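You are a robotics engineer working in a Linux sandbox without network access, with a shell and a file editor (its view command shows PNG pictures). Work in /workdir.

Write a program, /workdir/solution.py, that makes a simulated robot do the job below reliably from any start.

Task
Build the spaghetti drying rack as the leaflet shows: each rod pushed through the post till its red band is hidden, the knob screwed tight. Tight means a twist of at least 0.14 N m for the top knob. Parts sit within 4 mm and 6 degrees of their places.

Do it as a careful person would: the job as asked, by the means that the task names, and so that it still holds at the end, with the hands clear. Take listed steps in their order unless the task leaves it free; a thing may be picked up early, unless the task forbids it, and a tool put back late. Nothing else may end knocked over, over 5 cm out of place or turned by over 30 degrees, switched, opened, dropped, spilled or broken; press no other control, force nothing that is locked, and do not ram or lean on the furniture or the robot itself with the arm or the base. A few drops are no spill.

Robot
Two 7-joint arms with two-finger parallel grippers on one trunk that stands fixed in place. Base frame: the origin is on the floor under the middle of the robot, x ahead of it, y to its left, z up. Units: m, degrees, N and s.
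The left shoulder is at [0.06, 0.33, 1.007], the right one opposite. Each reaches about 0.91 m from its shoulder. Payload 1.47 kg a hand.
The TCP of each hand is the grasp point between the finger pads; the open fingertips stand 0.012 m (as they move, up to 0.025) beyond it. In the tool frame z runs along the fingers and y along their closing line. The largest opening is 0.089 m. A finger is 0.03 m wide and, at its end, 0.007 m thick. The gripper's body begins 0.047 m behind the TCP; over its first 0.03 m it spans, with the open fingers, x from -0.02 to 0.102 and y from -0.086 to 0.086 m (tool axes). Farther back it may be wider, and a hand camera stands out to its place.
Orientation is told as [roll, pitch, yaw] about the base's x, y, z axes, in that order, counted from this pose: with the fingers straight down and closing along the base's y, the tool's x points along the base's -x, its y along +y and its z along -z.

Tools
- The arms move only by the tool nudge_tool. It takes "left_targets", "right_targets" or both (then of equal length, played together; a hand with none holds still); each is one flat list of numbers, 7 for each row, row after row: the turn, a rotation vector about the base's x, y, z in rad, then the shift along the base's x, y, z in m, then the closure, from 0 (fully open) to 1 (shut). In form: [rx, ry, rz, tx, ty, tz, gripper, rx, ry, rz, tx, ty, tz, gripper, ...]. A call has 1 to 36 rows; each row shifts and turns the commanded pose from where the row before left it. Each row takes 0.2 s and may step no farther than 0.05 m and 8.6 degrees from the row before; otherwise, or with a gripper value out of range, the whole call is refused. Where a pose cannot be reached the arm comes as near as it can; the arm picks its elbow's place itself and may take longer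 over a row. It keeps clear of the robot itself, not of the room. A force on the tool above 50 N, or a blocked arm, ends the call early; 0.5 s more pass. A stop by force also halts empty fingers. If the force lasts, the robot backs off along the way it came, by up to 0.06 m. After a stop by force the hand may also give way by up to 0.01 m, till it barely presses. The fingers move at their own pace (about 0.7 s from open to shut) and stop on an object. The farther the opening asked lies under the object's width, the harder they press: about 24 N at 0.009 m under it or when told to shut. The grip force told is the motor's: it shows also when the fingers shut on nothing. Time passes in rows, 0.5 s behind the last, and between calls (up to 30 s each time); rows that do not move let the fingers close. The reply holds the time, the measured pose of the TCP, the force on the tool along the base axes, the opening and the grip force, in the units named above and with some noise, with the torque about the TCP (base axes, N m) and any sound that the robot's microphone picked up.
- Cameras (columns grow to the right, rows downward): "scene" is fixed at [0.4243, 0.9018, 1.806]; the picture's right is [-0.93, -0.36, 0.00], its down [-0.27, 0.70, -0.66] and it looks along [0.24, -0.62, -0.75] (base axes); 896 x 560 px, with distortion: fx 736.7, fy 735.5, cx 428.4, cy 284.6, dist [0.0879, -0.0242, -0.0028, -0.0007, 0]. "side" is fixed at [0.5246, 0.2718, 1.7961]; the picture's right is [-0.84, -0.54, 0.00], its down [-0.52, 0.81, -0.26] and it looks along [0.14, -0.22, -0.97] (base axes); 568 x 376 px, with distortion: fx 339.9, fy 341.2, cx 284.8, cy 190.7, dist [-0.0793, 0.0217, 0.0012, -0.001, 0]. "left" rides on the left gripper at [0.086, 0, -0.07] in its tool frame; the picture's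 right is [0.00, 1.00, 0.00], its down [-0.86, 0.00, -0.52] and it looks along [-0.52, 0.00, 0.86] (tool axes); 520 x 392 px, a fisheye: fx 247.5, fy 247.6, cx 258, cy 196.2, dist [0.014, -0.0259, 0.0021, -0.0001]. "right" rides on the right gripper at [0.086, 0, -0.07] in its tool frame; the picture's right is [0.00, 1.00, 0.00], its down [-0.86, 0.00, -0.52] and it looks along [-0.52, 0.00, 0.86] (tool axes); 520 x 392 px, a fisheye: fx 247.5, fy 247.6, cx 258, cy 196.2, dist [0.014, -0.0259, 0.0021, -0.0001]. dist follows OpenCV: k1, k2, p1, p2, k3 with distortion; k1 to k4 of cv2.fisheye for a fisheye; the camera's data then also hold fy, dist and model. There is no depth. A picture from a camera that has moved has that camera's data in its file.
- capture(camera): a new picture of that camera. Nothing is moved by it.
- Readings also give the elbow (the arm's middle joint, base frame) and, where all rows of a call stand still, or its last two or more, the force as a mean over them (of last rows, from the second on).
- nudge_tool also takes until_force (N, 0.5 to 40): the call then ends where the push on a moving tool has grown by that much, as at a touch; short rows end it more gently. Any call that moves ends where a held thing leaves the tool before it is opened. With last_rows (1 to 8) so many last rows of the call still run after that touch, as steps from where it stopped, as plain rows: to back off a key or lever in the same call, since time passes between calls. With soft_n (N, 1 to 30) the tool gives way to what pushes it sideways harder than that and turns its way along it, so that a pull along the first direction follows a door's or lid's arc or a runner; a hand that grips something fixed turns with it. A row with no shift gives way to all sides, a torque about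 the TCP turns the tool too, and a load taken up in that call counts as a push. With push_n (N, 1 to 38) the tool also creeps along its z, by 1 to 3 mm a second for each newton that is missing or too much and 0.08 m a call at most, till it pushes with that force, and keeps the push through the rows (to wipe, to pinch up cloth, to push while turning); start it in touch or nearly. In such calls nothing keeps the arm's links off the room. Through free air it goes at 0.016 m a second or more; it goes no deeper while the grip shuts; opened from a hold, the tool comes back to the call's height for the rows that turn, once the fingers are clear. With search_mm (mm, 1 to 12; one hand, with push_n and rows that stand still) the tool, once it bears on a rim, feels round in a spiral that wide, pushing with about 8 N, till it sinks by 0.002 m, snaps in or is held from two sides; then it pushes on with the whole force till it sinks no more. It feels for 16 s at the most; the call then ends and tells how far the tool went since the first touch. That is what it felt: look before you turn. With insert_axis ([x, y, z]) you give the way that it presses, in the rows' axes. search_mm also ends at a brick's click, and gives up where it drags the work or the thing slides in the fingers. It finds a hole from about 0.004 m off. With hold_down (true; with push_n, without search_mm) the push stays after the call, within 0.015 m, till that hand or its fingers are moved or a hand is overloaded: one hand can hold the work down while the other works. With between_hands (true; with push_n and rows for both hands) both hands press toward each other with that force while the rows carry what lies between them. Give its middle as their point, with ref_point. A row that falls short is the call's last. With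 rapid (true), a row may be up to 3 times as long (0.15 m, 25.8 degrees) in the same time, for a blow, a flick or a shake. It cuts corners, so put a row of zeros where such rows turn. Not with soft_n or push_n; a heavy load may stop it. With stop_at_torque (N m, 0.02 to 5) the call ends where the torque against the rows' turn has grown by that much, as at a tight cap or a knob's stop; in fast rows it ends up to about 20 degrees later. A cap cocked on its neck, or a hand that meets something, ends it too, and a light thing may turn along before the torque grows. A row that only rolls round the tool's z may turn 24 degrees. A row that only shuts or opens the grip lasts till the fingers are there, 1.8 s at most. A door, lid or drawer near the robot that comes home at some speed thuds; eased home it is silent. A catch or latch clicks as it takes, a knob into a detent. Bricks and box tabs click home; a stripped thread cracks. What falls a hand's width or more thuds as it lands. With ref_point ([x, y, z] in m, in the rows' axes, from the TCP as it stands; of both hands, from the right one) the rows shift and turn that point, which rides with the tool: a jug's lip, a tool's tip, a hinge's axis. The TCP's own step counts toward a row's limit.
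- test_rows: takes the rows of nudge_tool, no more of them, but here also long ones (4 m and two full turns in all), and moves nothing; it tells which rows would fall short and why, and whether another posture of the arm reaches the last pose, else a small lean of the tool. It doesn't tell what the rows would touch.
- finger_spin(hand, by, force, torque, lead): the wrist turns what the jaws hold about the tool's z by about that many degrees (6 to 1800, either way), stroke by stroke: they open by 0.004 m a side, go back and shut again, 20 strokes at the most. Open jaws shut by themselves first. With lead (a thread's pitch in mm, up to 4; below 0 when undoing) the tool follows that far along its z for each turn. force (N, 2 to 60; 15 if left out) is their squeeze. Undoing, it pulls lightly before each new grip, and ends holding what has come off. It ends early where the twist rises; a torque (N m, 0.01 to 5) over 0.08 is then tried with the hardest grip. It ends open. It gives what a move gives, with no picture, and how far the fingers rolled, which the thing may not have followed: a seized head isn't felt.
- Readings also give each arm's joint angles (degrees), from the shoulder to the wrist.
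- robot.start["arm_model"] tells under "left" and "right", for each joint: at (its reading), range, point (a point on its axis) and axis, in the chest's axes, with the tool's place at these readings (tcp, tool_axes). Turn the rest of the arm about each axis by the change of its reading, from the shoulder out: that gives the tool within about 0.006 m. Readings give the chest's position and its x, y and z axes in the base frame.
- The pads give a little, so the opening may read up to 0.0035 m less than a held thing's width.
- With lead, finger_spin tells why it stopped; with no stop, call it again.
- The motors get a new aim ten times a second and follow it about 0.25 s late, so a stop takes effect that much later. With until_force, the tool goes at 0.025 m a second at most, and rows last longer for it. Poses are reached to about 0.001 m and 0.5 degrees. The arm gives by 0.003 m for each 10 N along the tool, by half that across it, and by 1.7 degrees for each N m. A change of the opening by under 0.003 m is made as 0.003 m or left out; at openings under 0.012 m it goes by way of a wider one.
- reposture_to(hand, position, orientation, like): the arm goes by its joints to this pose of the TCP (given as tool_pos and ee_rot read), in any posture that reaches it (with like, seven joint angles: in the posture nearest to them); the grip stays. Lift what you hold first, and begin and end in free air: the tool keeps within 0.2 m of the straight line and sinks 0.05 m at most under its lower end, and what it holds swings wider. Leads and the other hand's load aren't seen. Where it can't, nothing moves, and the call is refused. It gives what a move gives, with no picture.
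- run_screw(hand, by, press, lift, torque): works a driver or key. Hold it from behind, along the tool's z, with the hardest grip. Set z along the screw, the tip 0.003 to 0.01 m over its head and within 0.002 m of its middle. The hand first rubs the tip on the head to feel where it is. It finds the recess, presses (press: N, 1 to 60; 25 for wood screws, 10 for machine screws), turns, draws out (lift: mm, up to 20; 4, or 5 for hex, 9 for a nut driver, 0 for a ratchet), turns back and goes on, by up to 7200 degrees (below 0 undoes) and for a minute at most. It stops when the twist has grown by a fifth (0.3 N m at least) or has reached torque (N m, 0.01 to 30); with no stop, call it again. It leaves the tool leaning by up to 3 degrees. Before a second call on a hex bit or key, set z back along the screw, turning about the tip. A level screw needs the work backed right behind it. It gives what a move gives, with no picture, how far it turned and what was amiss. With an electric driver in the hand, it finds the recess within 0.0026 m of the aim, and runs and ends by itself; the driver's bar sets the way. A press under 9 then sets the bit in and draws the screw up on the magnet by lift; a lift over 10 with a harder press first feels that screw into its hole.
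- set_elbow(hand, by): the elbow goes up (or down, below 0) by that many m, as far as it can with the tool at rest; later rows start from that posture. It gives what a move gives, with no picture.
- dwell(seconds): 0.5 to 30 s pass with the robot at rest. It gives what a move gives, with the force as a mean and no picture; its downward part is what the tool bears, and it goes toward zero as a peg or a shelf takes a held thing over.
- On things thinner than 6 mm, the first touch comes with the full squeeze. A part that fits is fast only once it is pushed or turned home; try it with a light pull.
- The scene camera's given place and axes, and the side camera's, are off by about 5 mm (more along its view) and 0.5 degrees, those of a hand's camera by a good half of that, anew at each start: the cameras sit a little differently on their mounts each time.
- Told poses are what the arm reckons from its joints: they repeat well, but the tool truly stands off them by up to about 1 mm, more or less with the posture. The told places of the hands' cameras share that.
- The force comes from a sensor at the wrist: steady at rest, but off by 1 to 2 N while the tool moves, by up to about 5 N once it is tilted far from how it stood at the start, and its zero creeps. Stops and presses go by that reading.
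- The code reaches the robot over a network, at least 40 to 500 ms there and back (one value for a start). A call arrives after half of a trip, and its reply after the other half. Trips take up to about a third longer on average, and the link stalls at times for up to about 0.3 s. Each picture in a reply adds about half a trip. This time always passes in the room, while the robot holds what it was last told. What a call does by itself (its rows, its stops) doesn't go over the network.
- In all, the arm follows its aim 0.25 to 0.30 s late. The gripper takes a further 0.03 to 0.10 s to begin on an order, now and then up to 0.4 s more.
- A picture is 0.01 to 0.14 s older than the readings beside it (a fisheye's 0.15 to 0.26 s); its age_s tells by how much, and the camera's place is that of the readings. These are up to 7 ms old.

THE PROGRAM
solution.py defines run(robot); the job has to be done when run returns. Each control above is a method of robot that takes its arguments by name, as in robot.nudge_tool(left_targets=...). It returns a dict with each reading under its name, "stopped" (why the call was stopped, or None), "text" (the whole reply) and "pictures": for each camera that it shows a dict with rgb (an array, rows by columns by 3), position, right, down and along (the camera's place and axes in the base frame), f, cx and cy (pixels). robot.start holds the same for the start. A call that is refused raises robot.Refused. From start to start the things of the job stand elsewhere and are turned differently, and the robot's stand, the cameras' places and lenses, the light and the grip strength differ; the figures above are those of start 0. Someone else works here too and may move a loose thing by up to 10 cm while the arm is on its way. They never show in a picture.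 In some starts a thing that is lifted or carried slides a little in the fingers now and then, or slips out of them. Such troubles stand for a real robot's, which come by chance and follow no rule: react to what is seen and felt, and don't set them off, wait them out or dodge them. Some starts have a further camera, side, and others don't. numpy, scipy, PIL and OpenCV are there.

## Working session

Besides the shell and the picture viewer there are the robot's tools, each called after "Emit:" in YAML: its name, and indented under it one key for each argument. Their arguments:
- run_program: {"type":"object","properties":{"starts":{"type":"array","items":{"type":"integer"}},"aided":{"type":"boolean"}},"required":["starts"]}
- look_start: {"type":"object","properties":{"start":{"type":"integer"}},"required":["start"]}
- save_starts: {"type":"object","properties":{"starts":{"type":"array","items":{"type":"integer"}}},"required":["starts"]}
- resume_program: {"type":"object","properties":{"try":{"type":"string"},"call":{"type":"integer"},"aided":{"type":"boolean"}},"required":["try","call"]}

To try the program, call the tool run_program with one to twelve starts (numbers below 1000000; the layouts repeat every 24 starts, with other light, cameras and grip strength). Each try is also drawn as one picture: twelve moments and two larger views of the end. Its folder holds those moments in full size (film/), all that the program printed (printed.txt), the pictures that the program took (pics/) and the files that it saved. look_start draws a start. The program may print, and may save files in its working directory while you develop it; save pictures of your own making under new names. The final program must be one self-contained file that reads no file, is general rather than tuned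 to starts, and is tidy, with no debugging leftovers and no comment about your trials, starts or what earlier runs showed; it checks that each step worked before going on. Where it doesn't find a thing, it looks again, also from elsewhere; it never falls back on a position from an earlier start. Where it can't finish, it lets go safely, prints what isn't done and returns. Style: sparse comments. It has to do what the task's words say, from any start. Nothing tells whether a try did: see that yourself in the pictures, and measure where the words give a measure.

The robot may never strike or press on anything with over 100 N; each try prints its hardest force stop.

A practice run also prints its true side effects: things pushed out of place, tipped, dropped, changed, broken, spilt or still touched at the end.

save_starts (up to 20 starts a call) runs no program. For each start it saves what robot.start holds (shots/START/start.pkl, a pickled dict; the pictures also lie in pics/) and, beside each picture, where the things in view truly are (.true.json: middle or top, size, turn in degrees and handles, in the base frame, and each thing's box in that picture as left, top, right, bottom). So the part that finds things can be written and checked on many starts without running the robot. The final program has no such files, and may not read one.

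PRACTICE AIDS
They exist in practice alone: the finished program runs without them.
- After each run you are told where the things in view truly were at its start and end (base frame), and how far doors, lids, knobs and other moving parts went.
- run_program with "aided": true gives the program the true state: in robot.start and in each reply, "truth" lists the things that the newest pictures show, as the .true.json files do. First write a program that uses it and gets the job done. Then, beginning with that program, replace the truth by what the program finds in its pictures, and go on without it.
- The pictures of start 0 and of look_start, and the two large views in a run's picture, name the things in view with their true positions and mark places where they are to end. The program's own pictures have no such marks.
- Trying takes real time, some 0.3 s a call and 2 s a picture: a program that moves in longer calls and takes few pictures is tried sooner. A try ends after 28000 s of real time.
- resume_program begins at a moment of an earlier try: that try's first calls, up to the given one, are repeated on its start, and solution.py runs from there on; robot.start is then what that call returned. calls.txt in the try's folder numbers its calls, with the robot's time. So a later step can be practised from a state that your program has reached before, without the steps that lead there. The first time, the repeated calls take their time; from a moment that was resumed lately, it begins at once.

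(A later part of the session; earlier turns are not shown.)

```bash
cd /workdir; cat src/g_job.py
```

```text
# ---------------------------------------------------------------- the job

BUILD_YAW, ROD_HEADING, POST_LAG, POST_PLAY, KNOB_GRIP, TIGHT = 45, 80, 8, 1.5, 0.04, 0.14
ROD_GRASPS = (0.07, 58), (0.056, 60), (0.045, 62), (0.09, 58), (0.1, 45)
ALONG_ROD = 0, -0.05, 0.05, -0.1, 0.1
NEARBY = 0.003 * np.mgrid[-10:11, -10:11, 0:1].reshape(3, -1).T
TIPPING, FOOT_HEADING, FROM_EDGE = (-27, 63), 50, (0.13, 0.1, 0.075, 0.045)
ABOVE = (0, 25), (-45, 22), (45, 22), (-20, 12), (20, 35), (-80, 25)
FLANKS = ((15, 68), (25, 68), (35, 68)), ((95, 68), (85, 68), (75, 68))
RINGS = (0.0011, 0), (0.0022, 0), (0.0018, 45)
SEARCH = np.array([0 * EX] * 2 + [radius * bearing(start + a) for radius, start in RINGS for a in (0, 180, 90, 270)])
SEATED_POST, STANDING_FOOT = give(2, (1, 1, 3)), give((3, 3, 0.3), (0.1, 0.1, 3))


def facing(place, held, heading):
    """The tool pose that brings a round part to its place with the camera towards heading."""
    tool = place @ inv(held)
    return turn(place[:3, 2], heading - azimuth(tool[:3, 0]), place[:3, 3]) @ tool


def foot_grasps(foot, offsets=(0.045, 0.07, 0.09)):
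    grasps = [(turn(EZ, flip) @ hand_at((-offset, 0, FOOT_H - 0.002), 0, tilt), offset * 400 + tilt)
              for offset in offsets for tilt in (0, 25, 45) for flip in (0, 180)]
    grasps.sort(key=lambda g: g[1] + 0.05 * abs(azimuth((foot.pose @ g[0])[:3, 0])))
    return [grasp for grasp, _ in grasps]


def knob_hold(middle, heading, tilt):
    return hand_at(middle, heading, tilt, 0.0184) @ shift(x=0.003)


def axis_grasp(body, height, sense, tilt, depth):
    """A grasp across a lying round part, in the part's frame."""
    point = apply(body.pose, (0, 0, height))
    slope = np.degrees(np.arcsin(sense * body.axis[2]))
    return inv(body.pose) @ hand_at(point, azimuth(sense * body.axis), tilt + slope, depth)


def corner_depth(tilt, under):
    """The depth of a tilted grasp at which the fingers' lowest corner is that far under the point taken."""
    return 0.025 + (0.015 * np.sin(np.radians(tilt)) - under) / np.cos(np.radians(tilt))


class Job(Workshop):
    def __init__(self, robot):
        super().__init__(robot)
        self.base = self.post = self.knob = None
        self.tight, self.checks_due, self.tries = False, 0, Counter()
        self.lift = self.lead = 0.0
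        self.mishaps = Failed, robot.Refused, ValueError

    def part(self, kind):
        if not self.parts(kind):
            raise Failed(f'the {kind.name} is not in sight')
        return self.parts(kind)[0]

    def add(self, body):
        if body in self.loose:
            self.loose.remove(body)
        self.built.append(body)
        return body

    def fit_rack(self, views, reach=3):
        """Follows the feet and the post, which has some play in them; one that shows badly goes with the other."""
        before = {body: body.pose for body in (self.base, self.post) if body}
        fit(views, list(before), [STANDING_FOOT, SEATED_POST][:len(before)], self.bodies, reach)
        if self.post and self.base.score < 0.6:
            self.seek_rack(views)
        best = best_of(before)
        for body, pose in before.items():
            if body.score < 0.4:
                body.pose = frame(best.at - before[best][:3, 3]) @ pose if best.score >= 0.4 else pose
        if best.score < 0.4:
            raise Failed('the rack is not where it was')
        if self.post and (self.post.shape.filled == RODS or abs(self.seen_lead()) > 7):
            self.post.pose = self.post.pose @ turn(EZ, -self.seen_lead())

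    def seen_lead(self):
        """How far the post seems turned in the feet."""
        return wrap(azimuth(self.post.pose[:3, 0]) - azimuth(self.base.axis), 90)

    def seek_rack(self, views):
        """Looks for the rack beyond the reach of a fit, in case it has been pushed or leans."""
        base = Body(self.base.shape, self.base.pose)
        slide(views, base, NEARBY, [self.post])
        fit(views, [base], [STANDING_FOOT], [self.post], reach=4)
        if base.score > max(0.6, self.base.score + 0.15):
            seat = upright(base.at + FOOT_H * EZ, azimuth(self.post.pose[:3, 0]))
            lean = twist(np.r_[0, 0, 0, np.cross(EZ, apply(inv(seat), self.post_top())) / POST_H])
            posts = [Body(self.post.shape, pose) for pose in (seat, seat @ lean)]
            for post in posts:
                fit(views, [post], [SEATED_POST], [base], reach=4)
            for body, found in ((self.base, base), (self.post, best_of(posts + [self.post]))):
                body.pose, body.score = found.pose, found.score

    def post_top(self):
        return apply(self.post.pose, POST_H * EZ)

    def rods_in(self):
        return self.post.shape.filled if self.post else 0

    def choose_site(self, movable=(LowerFoot, Knob)):
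        """A place where the feet can turn and both hands reach the post."""
        room, inset = self.room(self.parts(movable))
        distance = norm((GRID - self.chains[LEFT].shoulder)[..., :2], axis=-1)
        cost = (0.5 * distance + 10 * np.maximum(SWEEP + 0.008 - room, 0) + np.maximum(SWEEP + 0.03 - room, 0)
                + 3 * np.maximum(0.11 - inset, 0) + 8 * np.maximum(distance - 0.605, 0) + (inset < 0.06))
        offset, tilt = ROD_GRASPS[0]
        for i in np.argsort(cost[::2, ::2], axis=None)[:400:4]:
            site = GRID[::2, ::2].reshape(-1, 3)[i] + self.table * EZ
            top = site + (FOOT_H + POST_H) * EZ
            threading = hand_at(top - offset * bearing(ROD_HEADING), ROD_HEADING, tilt)
            if self.reaches(LEFT, hand_at(top + 0.07 * EZ, 0)) and self.reaches(RIGHT, threading):
                self.site = site
                return
        raise Failed('there is no room to build the rack')

    def handy(self, point):
        """Whether the left arm gets to a point past the finished rack."""
        way, rack = ((p - self.chains[LEFT].shoulder)[:2] for p in (point, self.base.at if self.base else self.site))
        return norm(np.clip(rack @ way / (way @ way), 0, 1) * way - rack) > SWEEP + 0.06

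    def tipping_place(self, knob):
        """A spot, well in from the table's edge, and a heading at which the left hand can tip the knob over."""
        for inset, heading in product(FROM_EDGE, (0, -40, -80)):
            spots = self.spots(knob, 0.04, self.chains[LEFT].shoulder, (0 * EX, 0.1 * bearing(heading)), inset)
            for spot in spots[:30:3]:
                poses = [knob_hold(spot + 0.0185 * EZ + 0.01 * EX, heading, tilt) for tilt in TIPPING]
                if all(self.can_put(LEFT, knob, pose, 0.06) for pose in poses):
                    return [(spot, heading)]
        return []

    def waiting_places(self, knob):
        """Spots at which the left hand can take the knob later, those well in from the table's edge first."""
        for inset in FROM_EDGE:
            spots = [s for s in self.spots(knob, 0.03, self.chains[LEFT].shoulder, from_edge=inset) if self.handy(s)]
            free = (s for s in spots[:40:2] if self.can_put(LEFT, knob, hand_at(s + (0.01, 0, KNOB_GRIP), 0), 0.056))
            yield from islice(free, 4)

    def knob_moves(self, knob):
        """Ways to pick the knob up and set it down, those that leave it nearest to ready first."""
        lies, moves, bench = abs(knob.axis[2]) < 0.7, [], self.tipping_place(knob)
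        headings = sorted(wrap(azimuth(knob.axis) + np.arange(0, 360, 90)), key=abs) if lies else (0, -35, 35, -70, 70)
        spots = list(self.waiting_places(knob))
        for heading in headings:
            slope = np.degrees(np.arctan2(knob.axis @ bearing(heading), -knob.axis[2]))
            by_ends = abs(knob.axis @ bearing(heading + 90)) > 0.7
            for tip in (0,) if by_ends else (wrap(180 - slope), 90, -90, 0):
                for tilt in (tilt for tilt in (0, *TIPPING, 30, 50) if -31 < tilt + tip < 68):
                    rise = 0 if by_ends else round(-np.cos(np.radians(slope + tip)))
                    grasp = inv(knob.pose) @ knob_hold(knob.middle, heading, tilt)
                    ready = [(spot, end) for spot in spots for end in (0, -40, 40)] if rise == 1 else []
                    halfway = [(spot, end + way) for spot, end in bench for way in ((90, -90) if by_ends else (0,))]
                    for rank, ends in ((2, ready), (rise, halfway * bool(rise < 1 or tip))):
                        places = [knob_hold(spot + 0.0185 * EZ, end, tilt + tip) @ inv(grasp) for spot, end in ends]
                        moves += [(-rank, abs(heading) + abs(tip) / 2, (grasp, 0.06, places))] if places else []
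        return [move for *_, move in sorted(moves, key=lambda move: move[:2])]

    def knob_grasp(self, knob):
        grasps = [inv(knob.pose) @ hand_at(knob.at + KNOB_GRIP * EZ, heading) for heading in (0, -40, 40, -80, 80)]
        return next((grasp for grasp in grasps if self.can_take(LEFT, knob, grasp, 0.056)), None)

    def ready_knob(self):
        """Stands the knob upright where the left hand can take it once the rods are in."""
        for _ in range(6):
            knob = self.part(Knob)
            hand = LEFT if knob.middle[1] > 0 else RIGHT
            self.make_way(hand)
            if self.strained(hand):
                self.go_home(hand)
            views = self.close_views(hand, knob.middle, 2, depth=0.1)
            seen = knob_at(views, knob.middle, [b for b in self.bodies if b is not knob]) if views else knob
            if seen.score < 0.55:
                self.lose(knob)
                raise Failed('the knob is not where it was')
            knob.pose = seen.pose
            if abs(knob.axis[2]) > 0.7:
                knob.pose = frame(knob.middle) @ turn(EX, 0 if knob.axis[2] > 0 else 180) @ shift(z=-KNOB_H / 2)
            if knob.axis[2] > 0.7 and (self.rods_in() or self.handy(knob.at)) and self.knob_grasp(knob) is not None:
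                return knob
            self.carry(knob, self.knob_moves(knob), hand)
        raise Failed('the knob does not stand upright')

    def bring(self, body, grasps, opening, hand, wanted):
        """Lays a long part down at a place where wanted() finds a grasp on it for that hand."""
        near, places = np.array([0.66, 1.2 * HOME[hand][1, 3]]), []
        for yaw in (0, 30, -30, 60, -60, 90, -90):
            level = turn(np.cross(body.axis, EZ), -np.degrees(np.arcsin(body.axis[2])))
            for spot in self.spots(body, 0.04, near, along(bearing(yaw), 0.12, 0.03))[:3]:
                for way in (0,) if isinstance(body.shape, Post) else (0, 180):
                    rot = (turn(EZ, yaw + way - azimuth(body.axis)) @ level @ body.pose)[:3, :3]
                    place = frame(spot + body.shape.rests * EZ, rot) @ shift(z=-body.shape.middle)
                    places.append((norm(spot[:2] - near) + abs(yaw) / 400, place))
        places.sort(key=lambda entry: entry[0])
        places = list(islice((place for _, place in places if wanted(Body(body.shape, place)) is not None), 12))
        self.carry(body, [(grasp, opening, places) for grasp in grasps], hand)

    def lay_lower_foot(self):
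        if any(norm((knob.middle - self.site)[:2]) < SWEEP + 0.03 for knob in self.parts(Knob)):
            self.choose_site(LowerFoot)
        foot = self.part(LowerFoot)
        options = []
        for grasp in foot_grasps(foot):
            places = [upright(self.site, BUILD_YAW + flip) for flip in (0, 180)]
            options.append((grasp, 0.066, sorted(places, key=lambda p: abs(azimuth((p @ grasp)[:3, 0])))))
        hand = self.carry(foot, options)
        fit([self.look(hand)], [foot], [give((4, 4, 1), (0.1, 0.1, 4))], self.bodies, reach=5)
        if foot.score < 0.6:
            self.lose(foot)
            raise Failed('the lower foot does not lie where it should')
        self.base = self.add(foot)

    def lower_in(self, body, seat, depth, point, sight):
        """Lowers a held part by depth into the seat that seat() gives; sight() looks and gives a shift for the aim."""
        hand = body.hand

        def short():
            return body.world(self.tools())[2, 3] - seat()[2, 3]

        for offset in SEARCH:
            self.go(hand, shift(z=depth + 0.006) @ seat() @ inv(body.pose), speed=0.06)
            goal = frame(sight()) @ seat() @ frame(offset) @ inv(body.pose)
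            self.go(hand, shift(z=depth + 0.003) @ goal, speed=0.04)
            self.home_in(hand, shift(z=depth + 0.003) @ goal, apply(body.pose, point), within=0.0003, free=-EZ)
            for force in (6, 14):
                if short() > 0.003:
                    self.feel(hand, (0, 0, -short() - 0.005), force, step=0.002)
            if self.width(hand) < 0.006:
                raise Failed(f'the {body.shape.name} slipped out')
            if short() < 0.35 * depth:
                return
            self.go(hand, shift(z=depth + 0.005 - short()) @ self.tool(hand), speed=0.04)
        raise Failed(f'the {body.shape.name} does not go in')

    def upper_foot_grasp(self, foot):
        return next((g for g in foot_grasps(foot, (0.045, 0.065)) if self.can_take(LEFT, foot, g, 0.062)), None)

    def cross_upper_foot(self):
        foot = self.part(UpperFoot)
        grasp = self.upper_foot_grasp(foot)
        if grasp is None:
            return self.bring(foot, foot_grasps(foot), 0.062, LEFT, self.upper_foot_grasp)
        self.make_way(LEFT)
        self.take(LEFT, foot, [grasp], 0.062)
        flip = min((90, -90), key=lambda a: abs(azimuth((self.base.pose @ turn(EZ, a) @ grasp)[:3, 0])))

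        def seat():
            return self.base.pose @ turn(EZ, flip)

        def sight():
            views = [self.look(LEFT)]
            self.check_hold(foot, views)
            self.fit_rack(views, reach=2)
            return np.zeros(3)

        self.travel(LEFT, shift(z=0.05) @ seat() @ inv(foot.pose))
        self.fit_rack([self.look(LEFT)], reach=5)
        self.lower_in(foot, seat, FOOT_H / 2, (0, 0, 0), sight)
        self.let_go(foot)
        self.go(LEFT, shift(z=0.08) @ self.aim[LEFT], speed=0.12)
        self.loose.remove(foot)
        if not self.see_cross([self.look(LEFT)]):
            self.lost.append(foot.middle)
            raise Failed('the feet are not joined')

    def see_cross(self, views):
        cross = Body(Cross(), self.base.pose)
        fit(views, [cross], [STANDING_FOOT], reach=3)
        if cross.score > 0.72:
            self.base, self.built = cross, [cross]
        return self.base is cross

    def turn_cross(self, degrees):
        """Turns the joined feet on the table by the upper one."""
        grasps = [self.base.pose @ turn(EZ, a) @ hand_at((-0.05, 0, FOOT_H - 0.002), 0) for a in (90, -90)]
        start = min(grasps, key=lambda g: abs(wrap(azimuth(g[:3, 0]) + degrees / 2 + 20)))
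        self.make_way(LEFT)
        self.grip(LEFT, 0.066)
        self.travel(LEFT, shift(z=0.05) @ start)
        self.feel(LEFT, (0, 0, -0.05), 4)
        self.grip(LEFT)
        turns = [turn(EZ, a, self.base.at) for a in np.linspace(0, degrees, int(abs(degrees) / 4) + 2)[1:]]
< truncated lines 285-605 >
...one end and slides it to the middle."""
        rods = self.post.shape.rods
        rod = Body(Rod(), self.post.pose @ hole_frame(k) @ shift(z=rods[k]))

        def end_grasp(sense, back=0.0):
            return rod.pose @ axis_grasp(rod, -sense * (ROD_L / 2 - 0.03 + back), sense, 58, corner_depth(58, 0.009))

        def awkward(hand, sense):
            return abs(wrap(azimuth(sense * rod.axis) + 50 * np.sign(HOME[hand][1, 3])))

        ways = [(hand, sense) for hand in HANDS for sense in (1, -1)
                if awkward(hand, sense) < 75 and self.clearance(hand, end_grasp(sense), 0.026) > 0.002
                and self.reaches(hand, end_grasp(sense), end_grasp(sense, 0.06))]
        if not ways:
            raise Failed(f'rod {k + 1} is out of reach')
        hand, sense = sorted(ways, key=lambda way: awkward(*way))[attempt % len(ways)]
        by_right = [way for way in ways if way[0] == RIGHT]
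        if by_right and abs(rods[k]) > 0.008 and not attempt and not self.knob:
            hand, sense = by_right[0]
            self.hold_post(azimuth(self.hole(len(rods) - 1)[:3, 2]))
        self.grip(hand, 0.026)
        self.travel(hand, end_grasp(sense, 0.06))
        view = self.look(hand)
        self.fit_rack([view], reach=4)
        rod.pose = self.post.pose @ hole_frame(k) @ shift(z=rods[k])
        seen = threaded_rods(view, self.post, self.bodies)[k]
        if seen:
            rod.pose = seen.pose @ shift(z=apply(inv(seen.pose), rod.at)[2])
        way = sense * rod.axis
        self.go(hand, end_grasp(sense, 0.04), speed=0.06)
        if self.feel(hand, 0.04 * way, 3) or not Rod.grips[0] < self.grip(hand) < Rod.grips[1]:
            raise Failed(f'the fingers missed rod {k + 1}')
        goal = self.tool(hand)[:3, 3] - rods[k] * rod.axis
        self.push_to(hand, lambda: way * ((goal - self.tool(hand)[:3, 3]) @ way))
        self.grip(hand, 0.026)
        self.post.shape = Post(rods[:k] + [0.0] + rods[k + 1:], seated=True)
        self.go(hand, frame(-0.06 * way) @ self.aim[hand], speed=0.06)
        self.free_hand(hand)
        self.make_way(hand)

    def centre_rods(self):
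        self.checks_due -= 1
        for attempt, slack in enumerate((0.0022, 0.0025, 0.003, 0.003)):
            self.measure_rods()
            crooked = [k for k, off in enumerate(self.post.shape.rods) if abs(off) > slack]
            if not crooked:
                self.checks_due = 0
                return
            for k in crooked if attempt < 3 else ():
                self.centre_rod(k, attempt // 2 + 1 - self.checks_due)
        raise Failed('a rod stays off centre')

    def side_view(self):
        """The right hand's pose with its camera level with the post's top."""
        return hand_at(self.post_top() - 0.25 * bearing(ROD_HEADING), ROD_HEADING, 100) @ shift(-0.086, 0, 0.07)

    def way_to_stud(self, knob):
        """The way from the held knob's mouth to the stud's tip, seen from above and from the side."""
        views = [self.look(hand) for hand in HANDS]
        self.check_hold(knob, views)
        self.fit_rack(views)
        above, beside = (stud_offset(view, self.post, knob, self.bodies) for view in views)
        first, second = (unit(np.cross(EZ, self.post_top() - view.pose[:3, 3])) for view in views)
        return np.linalg.solve([first, second, EZ], [above @ first, beside @ second, beside[2]])

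    def set_knob(self):
        if self.foot_hold() is None:
            self.turn_for_hold()
        self.draw_rack()
        knob = self.ready_knob()
        self.make_way(LEFT)
        self.take(LEFT, knob, [self.knob_grasp(knob)], 0.056)
        self.travel(LEFT, facing(self.post.pose @ shift(z=POST_H + STUD_H + 0.018), knob.pose, 0))
        self.travel(RIGHT, self.side_view())
        self.way_to_stud(knob)
        self.go(LEFT, facing(self.post.pose @ shift(z=POST_H + STUD_H + 0.005), knob.pose, 0), speed=0.05)
        for offset in 0.9 * SEARCH:
            for _ in range(4):
                miss = self.way_to_stud(knob) + offset
                if norm(miss[:2]) < 0.0003:
                    break
                self.home_in(LEFT, frame(miss) @ self.tool(LEFT), knob.at, within=0.0002, free=-EZ)
            self.feel(LEFT, (0, 0, miss[2] - 0.009), 4, step=0.002)
            if self.way_to_stud(knob)[2] > 0.003:
                self.let_go(knob)
                self.knob = self.add(knob)
                return
            self.go(LEFT, shift(z=0.004) @ self.tool(LEFT), speed=0.04)
        raise Failed('the knob does not go on its stud')

    def foot_end(self, arm):
        heading = azimuth(self.base.axis) + arm
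        return hand_at(self.base.at - 0.118 * bearing(heading) + 0.021 * EZ, heading, 66, 0.018)

    def foot_hold(self):
        """The arm of the feet whose end the right hand can take, as its angle from the lower foot."""
        for arm in sorted((0, 90, 180, 270), key=lambda arm: abs(wrap(azimuth(self.base.axis) + arm - FOOT_HEADING))):
            back = frame(-0.06 * bearing(azimuth(self.base.axis) + arm))
            poses = [self.foot_end(arm), back @ self.foot_end(arm)]
            if all(self.fits(RIGHT, pose, 0.07) for pose in poses) and self.reaches(RIGHT, *poses):
                return arm
        return None

    def turn_for_hold(self):
        """Turns the rack until a foot points to where the right hand has room."""
        self.make_way(LEFT)
        need = wrap(FOOT_HEADING - 5 - azimuth(self.base.axis), 90)
        self.hold_post(azimuth(self.hole(RODS - 1)[:3, 2]))
        self.spin_rack(need + np.sign(need) * POST_LAG, self.lift)
        self.rest(LEFT)

    def hold_feet(self):
        """Takes the end of a foot with the right hand, so that the rack cannot turn; gives the way back."""
        self.grip(RIGHT, 0.07)
        arm = self.foot_hold()
        if arm is None:
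            raise Failed('the feet are out of reach')
        back = -0.06 * bearing(azimuth(self.base.axis) + arm)
        self.travel(RIGHT, frame(back + 0.03 * EZ) @ self.foot_end(arm))
        self.fit_rack([self.look(hand) for hand in HANDS])
        self.go(RIGHT, frame(back + 0.03 * EZ) @ self.foot_end(arm), speed=0.08)
        self.feel(RIGHT, -0.028 * EZ, 8, step=0.005)
        if self.feel(RIGHT, -back, 8, step=0.005) or not Cross.grips[0] < self.grip(RIGHT) < Cross.grips[1]:
            raise Failed('the fingers missed the foot')
        return frame(back + 0.004 * EZ)

    def draw_rack(self):
        """Draws the rack nearer by a foot if the left hand would fall short above the stud."""
        inward = unit((self.chains[LEFT].shoulder - self.base.at) * (1, 1, 0))
        ways = np.arange(0, 0.05, 0.004)
        short = next((way for way in ways if self.reaches(LEFT, frame(way * inward) @ self.over_post(0, 0.08))), 0.05)
        if short:
            self.make_way(RIGHT)
            back, start = self.hold_feet(), self.tool(RIGHT)
            self.feel(RIGHT, (short + 0.008) * inward, 12, step=0.003)
            for body in self.built:
                body.pose = frame((self.tool(RIGHT) - start)[:3, 3] * (1, 1, 0)) @ body.pose
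            self.grip(RIGHT, 0.07)
            self.go(RIGHT, back @ self.aim[RIGHT], speed=0.08)
            self.go_home(RIGHT)
            self.fit_rack([self.look(hand) for hand in HANDS], reach=8)

    def tighten_knob(self):
        height = self.knob.at[2] - self.post_top()[2] + KNOB_GRIP
        if norm(self.aim[LEFT][:3, 3] - self.over_post(0, height)[:3, 3]) > 0.01:
            self.grip(LEFT, 0.06)
            self.travel(LEFT, self.over_post(0, height + 0.028))
        back = self.hold_feet()
        self.fit_rack([self.look(LEFT)])
        for _ in range(8):
            self.go(LEFT, self.over_post(azimuth(self.aim[LEFT][:3, 0]), max(height, KNOB_GRIP)), speed=0.04)
            self.call('finger_spin', hand=LEFT, by=720, lead=1.0, torque=1.5 * TIGHT)
            self.aim[LEFT], self.closure[LEFT] = self.tool(LEFT), 1 - self.width(LEFT) / OPEN
            height, twisted = self.aim[LEFT][2, 3] - self.post_top()[2], 'rose to the torque' in self.text
            if twisted:
                break
        self.grip(LEFT, 0.056)
        self.grip(RIGHT, 0.07)
        self.go(RIGHT, back @ self.aim[RIGHT], speed=0.08)
        self.move(LEFT, self.over_post(azimuth(self.aim[LEFT][:3, 0]), height + 0.035), speed=0.08)
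        self.travel(RIGHT, self.side_view())
        views = [self.look(hand) for hand in HANDS]
        self.fit_rack(views)
        self.see_knob(views)
        if not (twisted and self.knob and stud_offset(views[1], self.post, self.knob, self.bodies)[2] > STUD_H - 0.002):
            raise Failed('the knob is not screwed down')
        self.tight, self.checks_due = True, 2

    def see_knob(self, views):
        """Looks for the knob on the stud."""
        if self.knob:
            self.built.remove(self.knob)
        knob = Body(Knob(), self.post.pose @ shift(z=POST_H + 0.003))
        fit(views, [knob], [give((2, 2, 5), (2, 2, 0.1))], self.bodies, reach=5)
        self.knob = self.add(knob) if knob.score > 0.5 else None

    def survey(self, thorough):
        """Finds out afresh how far the rack is built and where the other parts lie."""
        views = [self.look(camera) for camera in (*HANDS, 'scene')]
        if self.base:
            self.find_rack(views)
        points = self.lost[-2:] + [np.array([0.68, y, 0]) for y in (0.3, -0.3) if thorough]
        for point in points:
            hand = LEFT if point[1] > 0 else RIGHT
            views += self.close_views(hand, np.array([min(point[0], 0.75), point[1], self.table]), 2, depth=0.2)
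            self.go_home(hand)
        if self.base and isinstance(self.base.shape, LowerFoot):
            self.see_cross(views)
        elif self.base and not self.post:
            self.see_post(views)
        elif self.post and self.post.shape.filled < RODS:
            self.see_rod(views)
        elif self.post and not self.tight:
            self.approach(RIGHT, self.side_view())
            self.see_knob([self.look(RIGHT)])
            self.go_home(RIGHT)
        done = (self.base, self.base and isinstance(self.base.shape, Cross), self.post, self.knob)
        kinds = [kind for kind, built in zip((LowerFoot, UpperFoot, Post, Knob), done) if not built]
        self.loose, self.lost = self.parts((Rod, *kinds)), []
        if self.loose:
            fit(views, self.loose, [resting_give(body) for body in self.loose], self.built)
        self.loose = [body for body in self.loose if body.score > 0.6]
        self.find_loose(views, [kind() for kind in kinds])
        for reach in (6, 3) if self.loose else ():
            fit(views, self.loose, [resting_give(body) for body in self.loose], self.built, reach)
        self.loose = [b for b in self.loose if b.score > 0.42 and not any(doubles(b, other) for other in self.loose)]

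    def sees_rack(self, views):
        try:
            self.fit_rack(views, reach=8)
        except Failed:
            return False
        return all(body.score > 0.35 for body in (self.base, self.post) if body)

    def find_rack(self, views):
        """Finds what is built again, also where it has been shifted or has come apart."""
        if self.sees_rack(views):
            return
        found = isinstance(self.base.shape, Cross) and find_bars(views, self.table, [self.base.shape], [])
        if found:
            turned = wrap(azimuth(found[0].axis) - azimuth(self.base.axis), 90 if self.post else 180)
            move = frame((found[0].at - self.base.at) * (1, 1, 0)) @ turn(EZ, turned, self.base.at)
            for body in self.built:
                body.pose = move @ body.pose
            self.site = self.base.at
        if self.post:
            self.post.pose = upright(self.base.at + FOOT_H * EZ, azimuth(self.post.pose[:3, 0]))
        if self.sees_rack(views) or self.post and self.post.shape.filled:
            return
        self.base, self.post = self.base if found else None, None
        self.built = [self.base] if found else []

    def prepare(self):
        if self.bare is None:
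            self.first_look()
        if not self.parts(Knob):
            self.survey(thorough=True)
        self.choose_site()

    def leaflet_step(self):
        if not self.base:
            return 'the lower foot', self.lay_lower_foot
        if isinstance(self.base.shape, LowerFoot):
            return 'the upper foot', self.cross_upper_foot
        if not self.post:
            return 'the post', self.stand_post
        if self.checks_due:
            return f'centring the rods up to rod {self.post.shape.filled}', self.centre_rods
        if self.post.shape.filled < RODS:
            return f'rod {self.post.shape.filled + 1}', self.push_rod
        if not self.knob:
            return 'the knob', self.set_knob
        return ('tightening the knob', self.tighten_knob) if not self.tight else (None, None)

    def next_step(self):
        """The knob is readied while there is room for that, but put off as long as other parts hem it in."""
        if self.site is None:
            return 'finding the parts', self.prepare
        name, step = self.leaflet_step()
        chore = f'standing the knob up before {name}'
        awkward = any(knob.axis[2] < 0.7 or not self.handy(knob.at) for knob in self.parts(Knob))
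        return (chore, self.ready_knob) if awkward and not self.rods_in() and self.tries[chore] < 3 else (name, step)

    def clear_hands(self):
        for hand in (RIGHT, LEFT):
            try:
                self.free_hand(hand)
            except self.mishaps as trouble:
                print(f'Clearing the hands: {trouble}.')

    def build(self):
        """Works through the leaflet; after a step that failed it frees the hands and looks again."""
        troubles = 0
        while True:
            name, step = self.next_step()
            self.tries[name] += 1
            if step is None or self.tries[name] > 10:
                return name
            try:
                step()
                troubles = 0
            except self.mishaps as trouble:
                print(f'Trouble with {name}: {trouble}.')
                troubles += 1
                self.clear_hands()
                if troubles % 4 == 0 and not self.base:
                    self.bare = self.site = None
                try:
                    if self.bare is not None:
                        self.survey(thorough=troubles > 1)
                except self.mishaps as trouble:
                    print(f'Looking again: {trouble}.')


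def run(robot):
    job = Job(robot)
    try:
        left = job.build()
    finally:
        job.clear_hands()
    crooked = [k + 1 for k, off in enumerate(job.post.shape.rods if job.post else ()) if abs(off) > 0.003]
    if crooked:
        print(f'Not done: rods {crooked} are off centre.')
    if left:
        print(f'Not done: {left} and what follows it.')
    if not left and not crooked:
        print('The rack is built and the knob is tight.')
```

```bash
cd /workdir; sed -n 283,607p src/g_job.py
```

```text
        self.grip(LEFT)
        turns = [turn(EZ, a, self.base.at) for a in np.linspace(0, degrees, int(abs(degrees) / 4) + 2)[1:]]
        self.play(LEFT, [t @ start for t in turns + turns[-1:] * 2])
        self.base.pose = turns[-1] @ self.base.pose
        self.grip(LEFT, 0.066)
        self.go(LEFT, shift(z=0.08) @ self.aim[LEFT], speed=0.12)
        self.fit_rack([self.look(LEFT)], reach=8)

    def post_grasp(self, post):
        grasps = [axis_grasp(post, height, 1, 0, 0.01) for height in (0.12, 0.1, 0.08) if abs(azimuth(post.axis)) < 100]
        return next((grasp for grasp in grasps if self.can_take(LEFT, post, grasp, 0.056)), None)

    def stand_post(self):
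        post = self.part(Post)
        grasp = self.post_grasp(post)
        if grasp is None:
            grasps = [axis_grasp(post, 0.14 - sense * offset, sense, tilt, 0.012)
                      for offset in (0, 0.06) for tilt in (0, 25, 45) for sense in (1, -1)]
            return self.bring(post, grasps, 0.056, LEFT, self.post_grasp)
        need = wrap(BUILD_YAW - 90 - azimuth((self.base.pose @ grasp)[:3, 2]), 180)
        if abs(need) > 22:
            return self.turn_cross(need)
        self.make_way(LEFT)
        self.take(LEFT, post, [grasp], 0.056)
        flip = min((0, 180), key=lambda a: abs(azimuth((self.base.pose @ turn(EZ, a) @ grasp)[:3, 2]) + 45))

        def seat():
            return self.base.pose @ shift(z=FOOT_H) @ turn(EZ, flip)

        def both_views():
            return reconcile([self.look(hand) for hand in HANDS], [self.base, post], [STANDING_FOOT, HELD])

        def sight():
            self.travel(RIGHT, beside)
            views = both_views()
            self.check_hold(post, views)
            self.fit_rack(views, reach=2)
            flanking = [view for sides in FLANKS for view in self.close_views(RIGHT, seat()[:3, 3], 1, sides=sides)]
            return tenon_error(views[1:] + flanking, post, self.base) * (1, 1, 0)

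        beside = hand_at(self.base.at + 0.075 * EZ - 0.14 * bearing(50), 50, 68)
        self.travel(LEFT, shift(z=0.065) @ seat() @ inv(post.pose))
        self.travel(RIGHT, beside)
        self.fit_rack(both_views(), reach=5)
        self.lower_in(post, seat, TENON_H, (0, 0, -TENON_H), sight)
        self.let_go(post)
        self.grip(LEFT, 0.07)
        self.withdraw(LEFT)
        views = both_views()
        self.fit_rack(views, reach=5)
        self.loose.remove(post)
        seen = self.see_post(views)
        if not seen:
            self.loose.append(post)
            raise Failed('the post does not stand in the feet')
        for hand in (RIGHT, LEFT):
            self.go_home(hand)

    def see_post(self, views):
        seat = self.base.pose @ shift(z=FOOT_H)
        post = Body(Post(seated=True), seat)
        fit(views, [post], [give((1, 1, 3), (1.5, 1.5, 3))], [self.base], reach=5)
        if post.score > 0.55 and angle(post.axis, EZ) < 4 and norm(post.at - seat[:3, 3]) < 0.004:
            self.post = self.add(post)
        return self.post is post

    def over_post(self, heading, height):
        return hand_at(self.post_top() + height * EZ, heading)

    def grip_height(self):
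        """Where to take the post, from its top: deep, but above the rods that lie across the fingers."""
        return -0.012 if self.post.shape.filled < RODS - 2 else -0.004

    def hold_post(self, heading):
        """Takes the post by its top, with the camera towards heading."""
        self.grip(LEFT, 0.06)
        if norm(self.aim[LEFT][:3, 3] - self.post_top()) > 0.025:
            self.approach(LEFT, self.over_post(heading, 0.05))
            self.fit_rack([self.look(LEFT)], reach=5)
        self.go(LEFT, self.over_post(heading, self.grip_height()), speed=0.08)
        self.fit_rack([self.look(LEFT)])
        self.go(LEFT, self.over_post(heading, self.grip_height()), speed=0.05)
        if not Post.grips[0] < self.grip(LEFT) < Post.grips[1]:
            raise Failed('the fingers missed the post')

    def spin_rack(self, degrees, lift=0.0):
        """Turns the hand that holds the post, rising by lift to ease the feet; gives how far the rack followed."""
        top, start, yaw = self.post_top(), self.aim[LEFT], azimuth(self.base.axis)
        shares = np.linspace(0, 1, int(abs(degrees) / 3) + 2)
        poses = [shift(z=lift * (0.3 + 0.7 * s)) @ turn(EZ, degrees * s, top) @ start for s in shares]
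        if not self.play(LEFT, poses + [poses[-1]] + [turn(EZ, degrees, top) @ start] * (3 if lift else 1)):
            raise Failed('the rack does not turn')
        views, tries = [self.look(LEFT)], []
        for a in degrees - np.sign(degrees) * np.arange(-2, abs(degrees) + 3, 3):
            tries.append([Body(self.base.shape, turn(EZ, a, self.base.at) @ self.base.pose),
                          Body(self.post.shape, turn(EZ, a, top) @ self.post.pose)])
            fit(views, tries[-1], [STANDING_FOOT, SEATED_POST], reach=4)
        base, post = max(tries, key=lambda pair: pair[0].score + pair[1].score)
        posts = [Body(post.shape, post.pose @ turn(EZ, play)) for play in (0, -4, 4)]
        for post in posts:
            fit(views, [post], [SEATED_POST], [base], reach=4)
        self.base.pose, self.post.pose, self.lead = base.pose, best_of(posts).pose, np.sign(degrees) * POST_PLAY
        self.fit_rack(views)
        return wrap(azimuth(self.base.axis) - yaw)

    def turn_rack(self, line):
        """Turns the rack until the direction line() lies along the rods' heading, and keeps hold of it."""
        for _ in range(10):
            need = wrap(ROD_HEADING - azimuth(line()), 180)
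            swing = wrap(azimuth(self.aim[LEFT][:3, 0]) - ROD_HEADING)
            too_deep = self.aim[LEFT][2, 3] < self.post_top()[2] + self.grip_height() - 0.005
            if self.closure[LEFT] < 1 or abs(swing + need) > 20 or too_deep:
                need += np.sign(need) * POST_LAG * (abs(need) > 5)
                swing = np.clip(-1.3 * need, -60, 36)
                self.hold_post(ROD_HEADING + swing)
            if abs(need) <= 5:
                return
            degrees = np.clip(need, -20 - swing, 20 - swing)
            if abs(self.spin_rack(degrees, self.lift)) < abs(degrees) / 2 - POST_LAG:
                self.lift = 0.005
        raise Failed('the rack does not turn')

    def hole(self, k):
        """Hole k, facing away from the right hand: its mouth as seen, its line from the feet, which show it better."""
        pose = self.post.pose @ hole_frame(k)
        pose = pose if pose[:3, 2] @ bearing(ROD_HEADING) > 0 else pose @ turn(EY, 180)
        return pose @ turn(EY, self.lead - self.seen_lead(), -POST_R * EZ)

    def steady_post(self):
        """Brings the left hand back to where it held the post, since it gives way when the other one is stopped."""
        held, self.aim[LEFT] = self.aim[LEFT], self.tool(LEFT)
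        if norm((held - self.aim[LEFT])[:3, 3]) > 0.003:
            self.move(LEFT, held, speed=0.03)
        self.aim[LEFT] = held

    def rod_grasps(self, rod):
        """Grasps from behind by which the right hand can take a loose rod and push it into the next hole."""
        if rod.axis @ bearing(20) < 0:
            rod.pose = rod.pose @ turn(EY, 180)
        hole, under = self.hole(self.post.shape.filled), np.clip(rod.at[2] - self.table - 0.0025, 0.003, 0.008)
        for offset, tilt in ROD_GRASPS:
            grasp = axis_grasp(rod, -offset, 1, tilt, corner_depth(tilt, under))
            if (self.can_take(RIGHT, rod, grasp, 0.02) and self.reaches(RIGHT, hole @ grasp)
                    and self.clearance(RIGHT, hole @ grasp, 0.02) > 0.002):
                yield grasp

    def rod_grasp(self, rod):
        return next(self.rod_grasps(rod), None)

    def push_rod(self):
        k, rods = self.post.shape.filled, self.parts(Rod)
        if not rods:
            raise Failed('no loose rod is in sight')
        self.turn_rack(lambda: self.hole(k)[:3, 2])
        for rod in sorted(rods, key=lambda rod: -rod.at[1]):
            if self.rod_grasp(rod) is not None:
                self.take(RIGHT, rod, self.rod_grasps(rod), 0.02)
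                self.steady_post()
                return self.thread_rod(rod)
        self.free_rod(sorted(rods, key=lambda rod: 0.05 * rod.at[0] - rod.at[2]))

    def free_rod(self, rods):
        """Lays one of the rods out anew, since none can be taken from behind."""
        for rod in rods:
            grasps = [axis_grasp(rod, offset, sense, tilt, corner_depth(tilt, 0.0035))
                      for offset, tilt, sense in product(ALONG_ROD, (0, 30, 50), (1, -1))]
            if any(self.can_take(hand, rod, grasp, 0.019) for grasp in grasps for hand in HANDS):
                return self.bring(rod, grasps, 0.019, RIGHT, self.rod_grasp)
        if len(rods) == 1 or not self.shove(rods):
            self.draw_near(rods[0])
        raise Failed('the fingers had no room at the rods')

    def shove(self, rods):
        """Pushes a rod on lengthwise with the shut fingers, which frees an end of the one beside it."""
        def room(rod, grasp):
            poses = [frame(way * rod.axis) @ rod.pose @ grasp for way in (0, 0.018, 0.036)]
            return min(self.clearance(RIGHT, pose, 0.001, [rod]) for pose in poses) * self.reaches(RIGHT, *poses)

        ways = [(rod, axis_grasp(rod, -ROD_L / 2 - 0.022, 1, 0, tip_reach(0) - 0.001) @ shift(y=side))
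                for rod in rods for side in (0, 0.005, -0.005)]
        rod, grasp = max(ways, key=lambda way: min(room(*way), 0.006))
        if room(rod, grasp) < 0.001:
            return False
        self.make_way(RIGHT)
        if self.reach_down(RIGHT, rod, grasp, 0.0):
            self.feel(RIGHT, 0.036 * rod.axis, 4)
            self.go(RIGHT, frame(0.04 * EZ - 0.005 * rod.axis) @ self.aim[RIGHT], speed=0.08)
        self.lose(rod)
        return True

    def sight_rod(self, rod, reach):
        view = self.look(RIGHT)
        self.check_hold(rod, [view])
        self.fit_rack([view], reach)

    def raise_rod(self, onward):
        """Lifts the rod with the wrist bent down, since an arm whose wrist has flipped falls short of the top holes."""
        side = np.clip(self.aim[RIGHT][1, 3], -0.31, -0.15)
        ups = [hand_at((x, side, self.table + 0.33), 0, tilt) for x, tilt in ((0.58, 45), (0.58, 35), (0.52, 35))]
        for up in ups:
            if (self.clearance(RIGHT, up) > 0.015 and self.is_free(RIGHT, [self.aim[RIGHT], up], 0.006)
                    and self.can_follow(RIGHT, [up] + (onward if up is not ups[-1] else []))):
                return self.go(RIGHT, up)

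    def present_rod(self, short_by):
        """Takes the held rod to its hole, in a posture from which the arm can push it home."""
        k, before = self.post.shape.filled, ROD_L / 2 + POST_R + 0.03
        if k >= RODS - 3:
            self.raise_rod([short_by(before), short_by(0)])
        try:
            self.travel(RIGHT, short_by(before))
            if self.can_follow(RIGHT, [short_by(0.005)]):
                return
        except Failed:
            if self.stopped:
                raise
        self.rest(LEFT)
        self.go_home(RIGHT)
        self.turn_rack(lambda: self.hole(k)[:3, 2])
        self.travel(RIGHT, short_by(before))

    def thread_rod(self, rod):
        """Brings a held rod's tip into the lowest empty hole, and slides it on from there."""
        k, entry = self.post.shape.filled, ROD_L / 2 + POST_R

        def short_by(distance, offset=0.0):
            return self.hole(k) @ frame(offset - distance * EZ) @ inv(rod.pose)

        self.present_rod(short_by)
        self.sight_rod(rod, 4)
        for offset in 1.8 * SEARCH[:6]:
            self.go(RIGHT, short_by(entry + 0.006), speed=0.06)
            self.sight_rod(rod, 2)
            way, start = self.hole(k)[:3, 2], short_by(entry + 0.004, offset)
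            self.go(RIGHT, start, speed=0.04)
            self.home_in(RIGHT, start, apply(rod.pose, (0, 0, ROD_L / 2)), within=0.0006, free=way)
            idle = self.force(RIGHT)
            self.feel(RIGHT, way * 0.016, 4, step=0.002)
            if (self.tool(RIGHT) - start)[:3, 3] @ way > 0.011 and self.slide_rod(rod, idle):
                return self.leave_rod(rod)
            inside = (self.tool(RIGHT) - start)[:3, 3] @ way
            self.go(RIGHT, frame(-way * (inside + 0.01)) @ self.tool(RIGHT), speed=0.05)
            self.steady_post()
            self.fit_rack([self.look(hand) for hand in HANDS], reach=5)
        raise Failed('the rod does not go into its hole')

    def slide_rod(self, rod, idle):
        """Slides a held rod along its hole until the band is in the post; idle is the force read in free air."""
        k = self.post.shape.filled
        way = self.hole(k)[:3, 2]

        def left():
            return (self.hole(k) - rod.world(self.tools()))[:3, 3] @ way

        def push(short):
            stops = 0
            for _ in range(4):
                if abs(left() - short) < (0.004 if short else 0.0006) or short and stops >= (1 if left() > 0.1 else 2):
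                    break
                stops += self.feel(RIGHT, way * (left() - short), 12, step=0.005)
                if self.width(RIGHT) < 0.006:
                    raise Failed('the rod slipped out')
                if 'out of reach' in self.text:
                    break
                across = np.cross(way, np.cross(self.force(RIGHT) - idle, way))
                if norm(across) > 2:
                    self.move(RIGHT, frame(unit(across) * min(0.0003 * norm(across), 0.0015)) @ self.aim[RIGHT])
            return stops

        push(0.016)
        if left() > 0.05:
            return False
        try:
            self.sight_rod(rod, 2)
        finally:
            self.checks_due = 2 if push(0) else 0
            self.let_go(rod)
        return True

    def leave_rod(self, rod):
        """Takes the right hand off a rod that is in the post, and looks whether red shows."""
        rods = self.post.shape.rods
        way = self.hole(len(rods))[:3, 2]
        self.loose.remove(rod)
        self.post.shape = Post(rods + [0.0], seated=True)
        due, self.checks_due = self.checks_due, 2
        self.go(RIGHT, frame(-0.03 * way + 0.04 * EZ) @ self.aim[RIGHT], speed=0.08)
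        self.steady_post()
        views = [self.look(hand) for hand in HANDS]
        self.fit_rack(views)
        off = band_offset(views, self.post.pose @ hole_frame(len(rods)), [Body(Post(rods, True), self.post.pose)])
        self.post.shape = Post(rods + [off], seated=True)
        if not off and len(rods) + 1 < RODS:
            self.checks_due = due
        self.go(RIGHT, frame(-0.08 * way) @ self.aim[RIGHT])
        self.go_home(RIGHT)

    def see_rod(self, views):
        """Looks for a rod in the lowest empty hole."""
        hole = self.post.pose @ hole_frame(self.post.shape.filled)
        rod = Body(Rod(), hole @ shift(z=band_offset(views, hole, [self.post])))
        fit(views, [rod], [give((1, 1, 2), (2, 2, 0.1))], self.bodies)
        if rod.score > 0.5:
            self.post.shape = Post(self.post.shape.rods + [apply(inv(hole), rod.at)[2]], seated=True)
            self.loose = [body for body in self.loose if not same_place(body, rod)]
            self.checks_due = 2

    def measure_rods(self):
        """Sees from above how far each rod is off centre."""
        for hand in (RIGHT, LEFT):
            self.rest(hand)
        found = [[] for _ in self.post.shape.rods]
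        for view in self.close_views(LEFT, self.post_top() - 0.1 * EZ, 3, depth=0.2, sides=ABOVE):
            self.fit_rack([view], reach=4)
            for k, rod in enumerate(threaded_rods(view, self.post, self.bodies)):
                found[k] += [apply(inv(self.post.pose @ hole_frame(k)), rod.at)[2]] if rod else []
        self.go_home(LEFT)
        if not all(found):
            raise Failed('not all rods are seen in the post')
        self.post.shape = Post([np.median(offsets) for offsets in found], seated=True)

    def centre_rod(self, k, attempt):
        """Takes a rod that is in the post by one end and slides it to the middle."""
        rods = self.post.shape.rods
        rod = Body(Rod(), self.post.pose @ hole_frame(k) @ shift(z=rods[k]))
```

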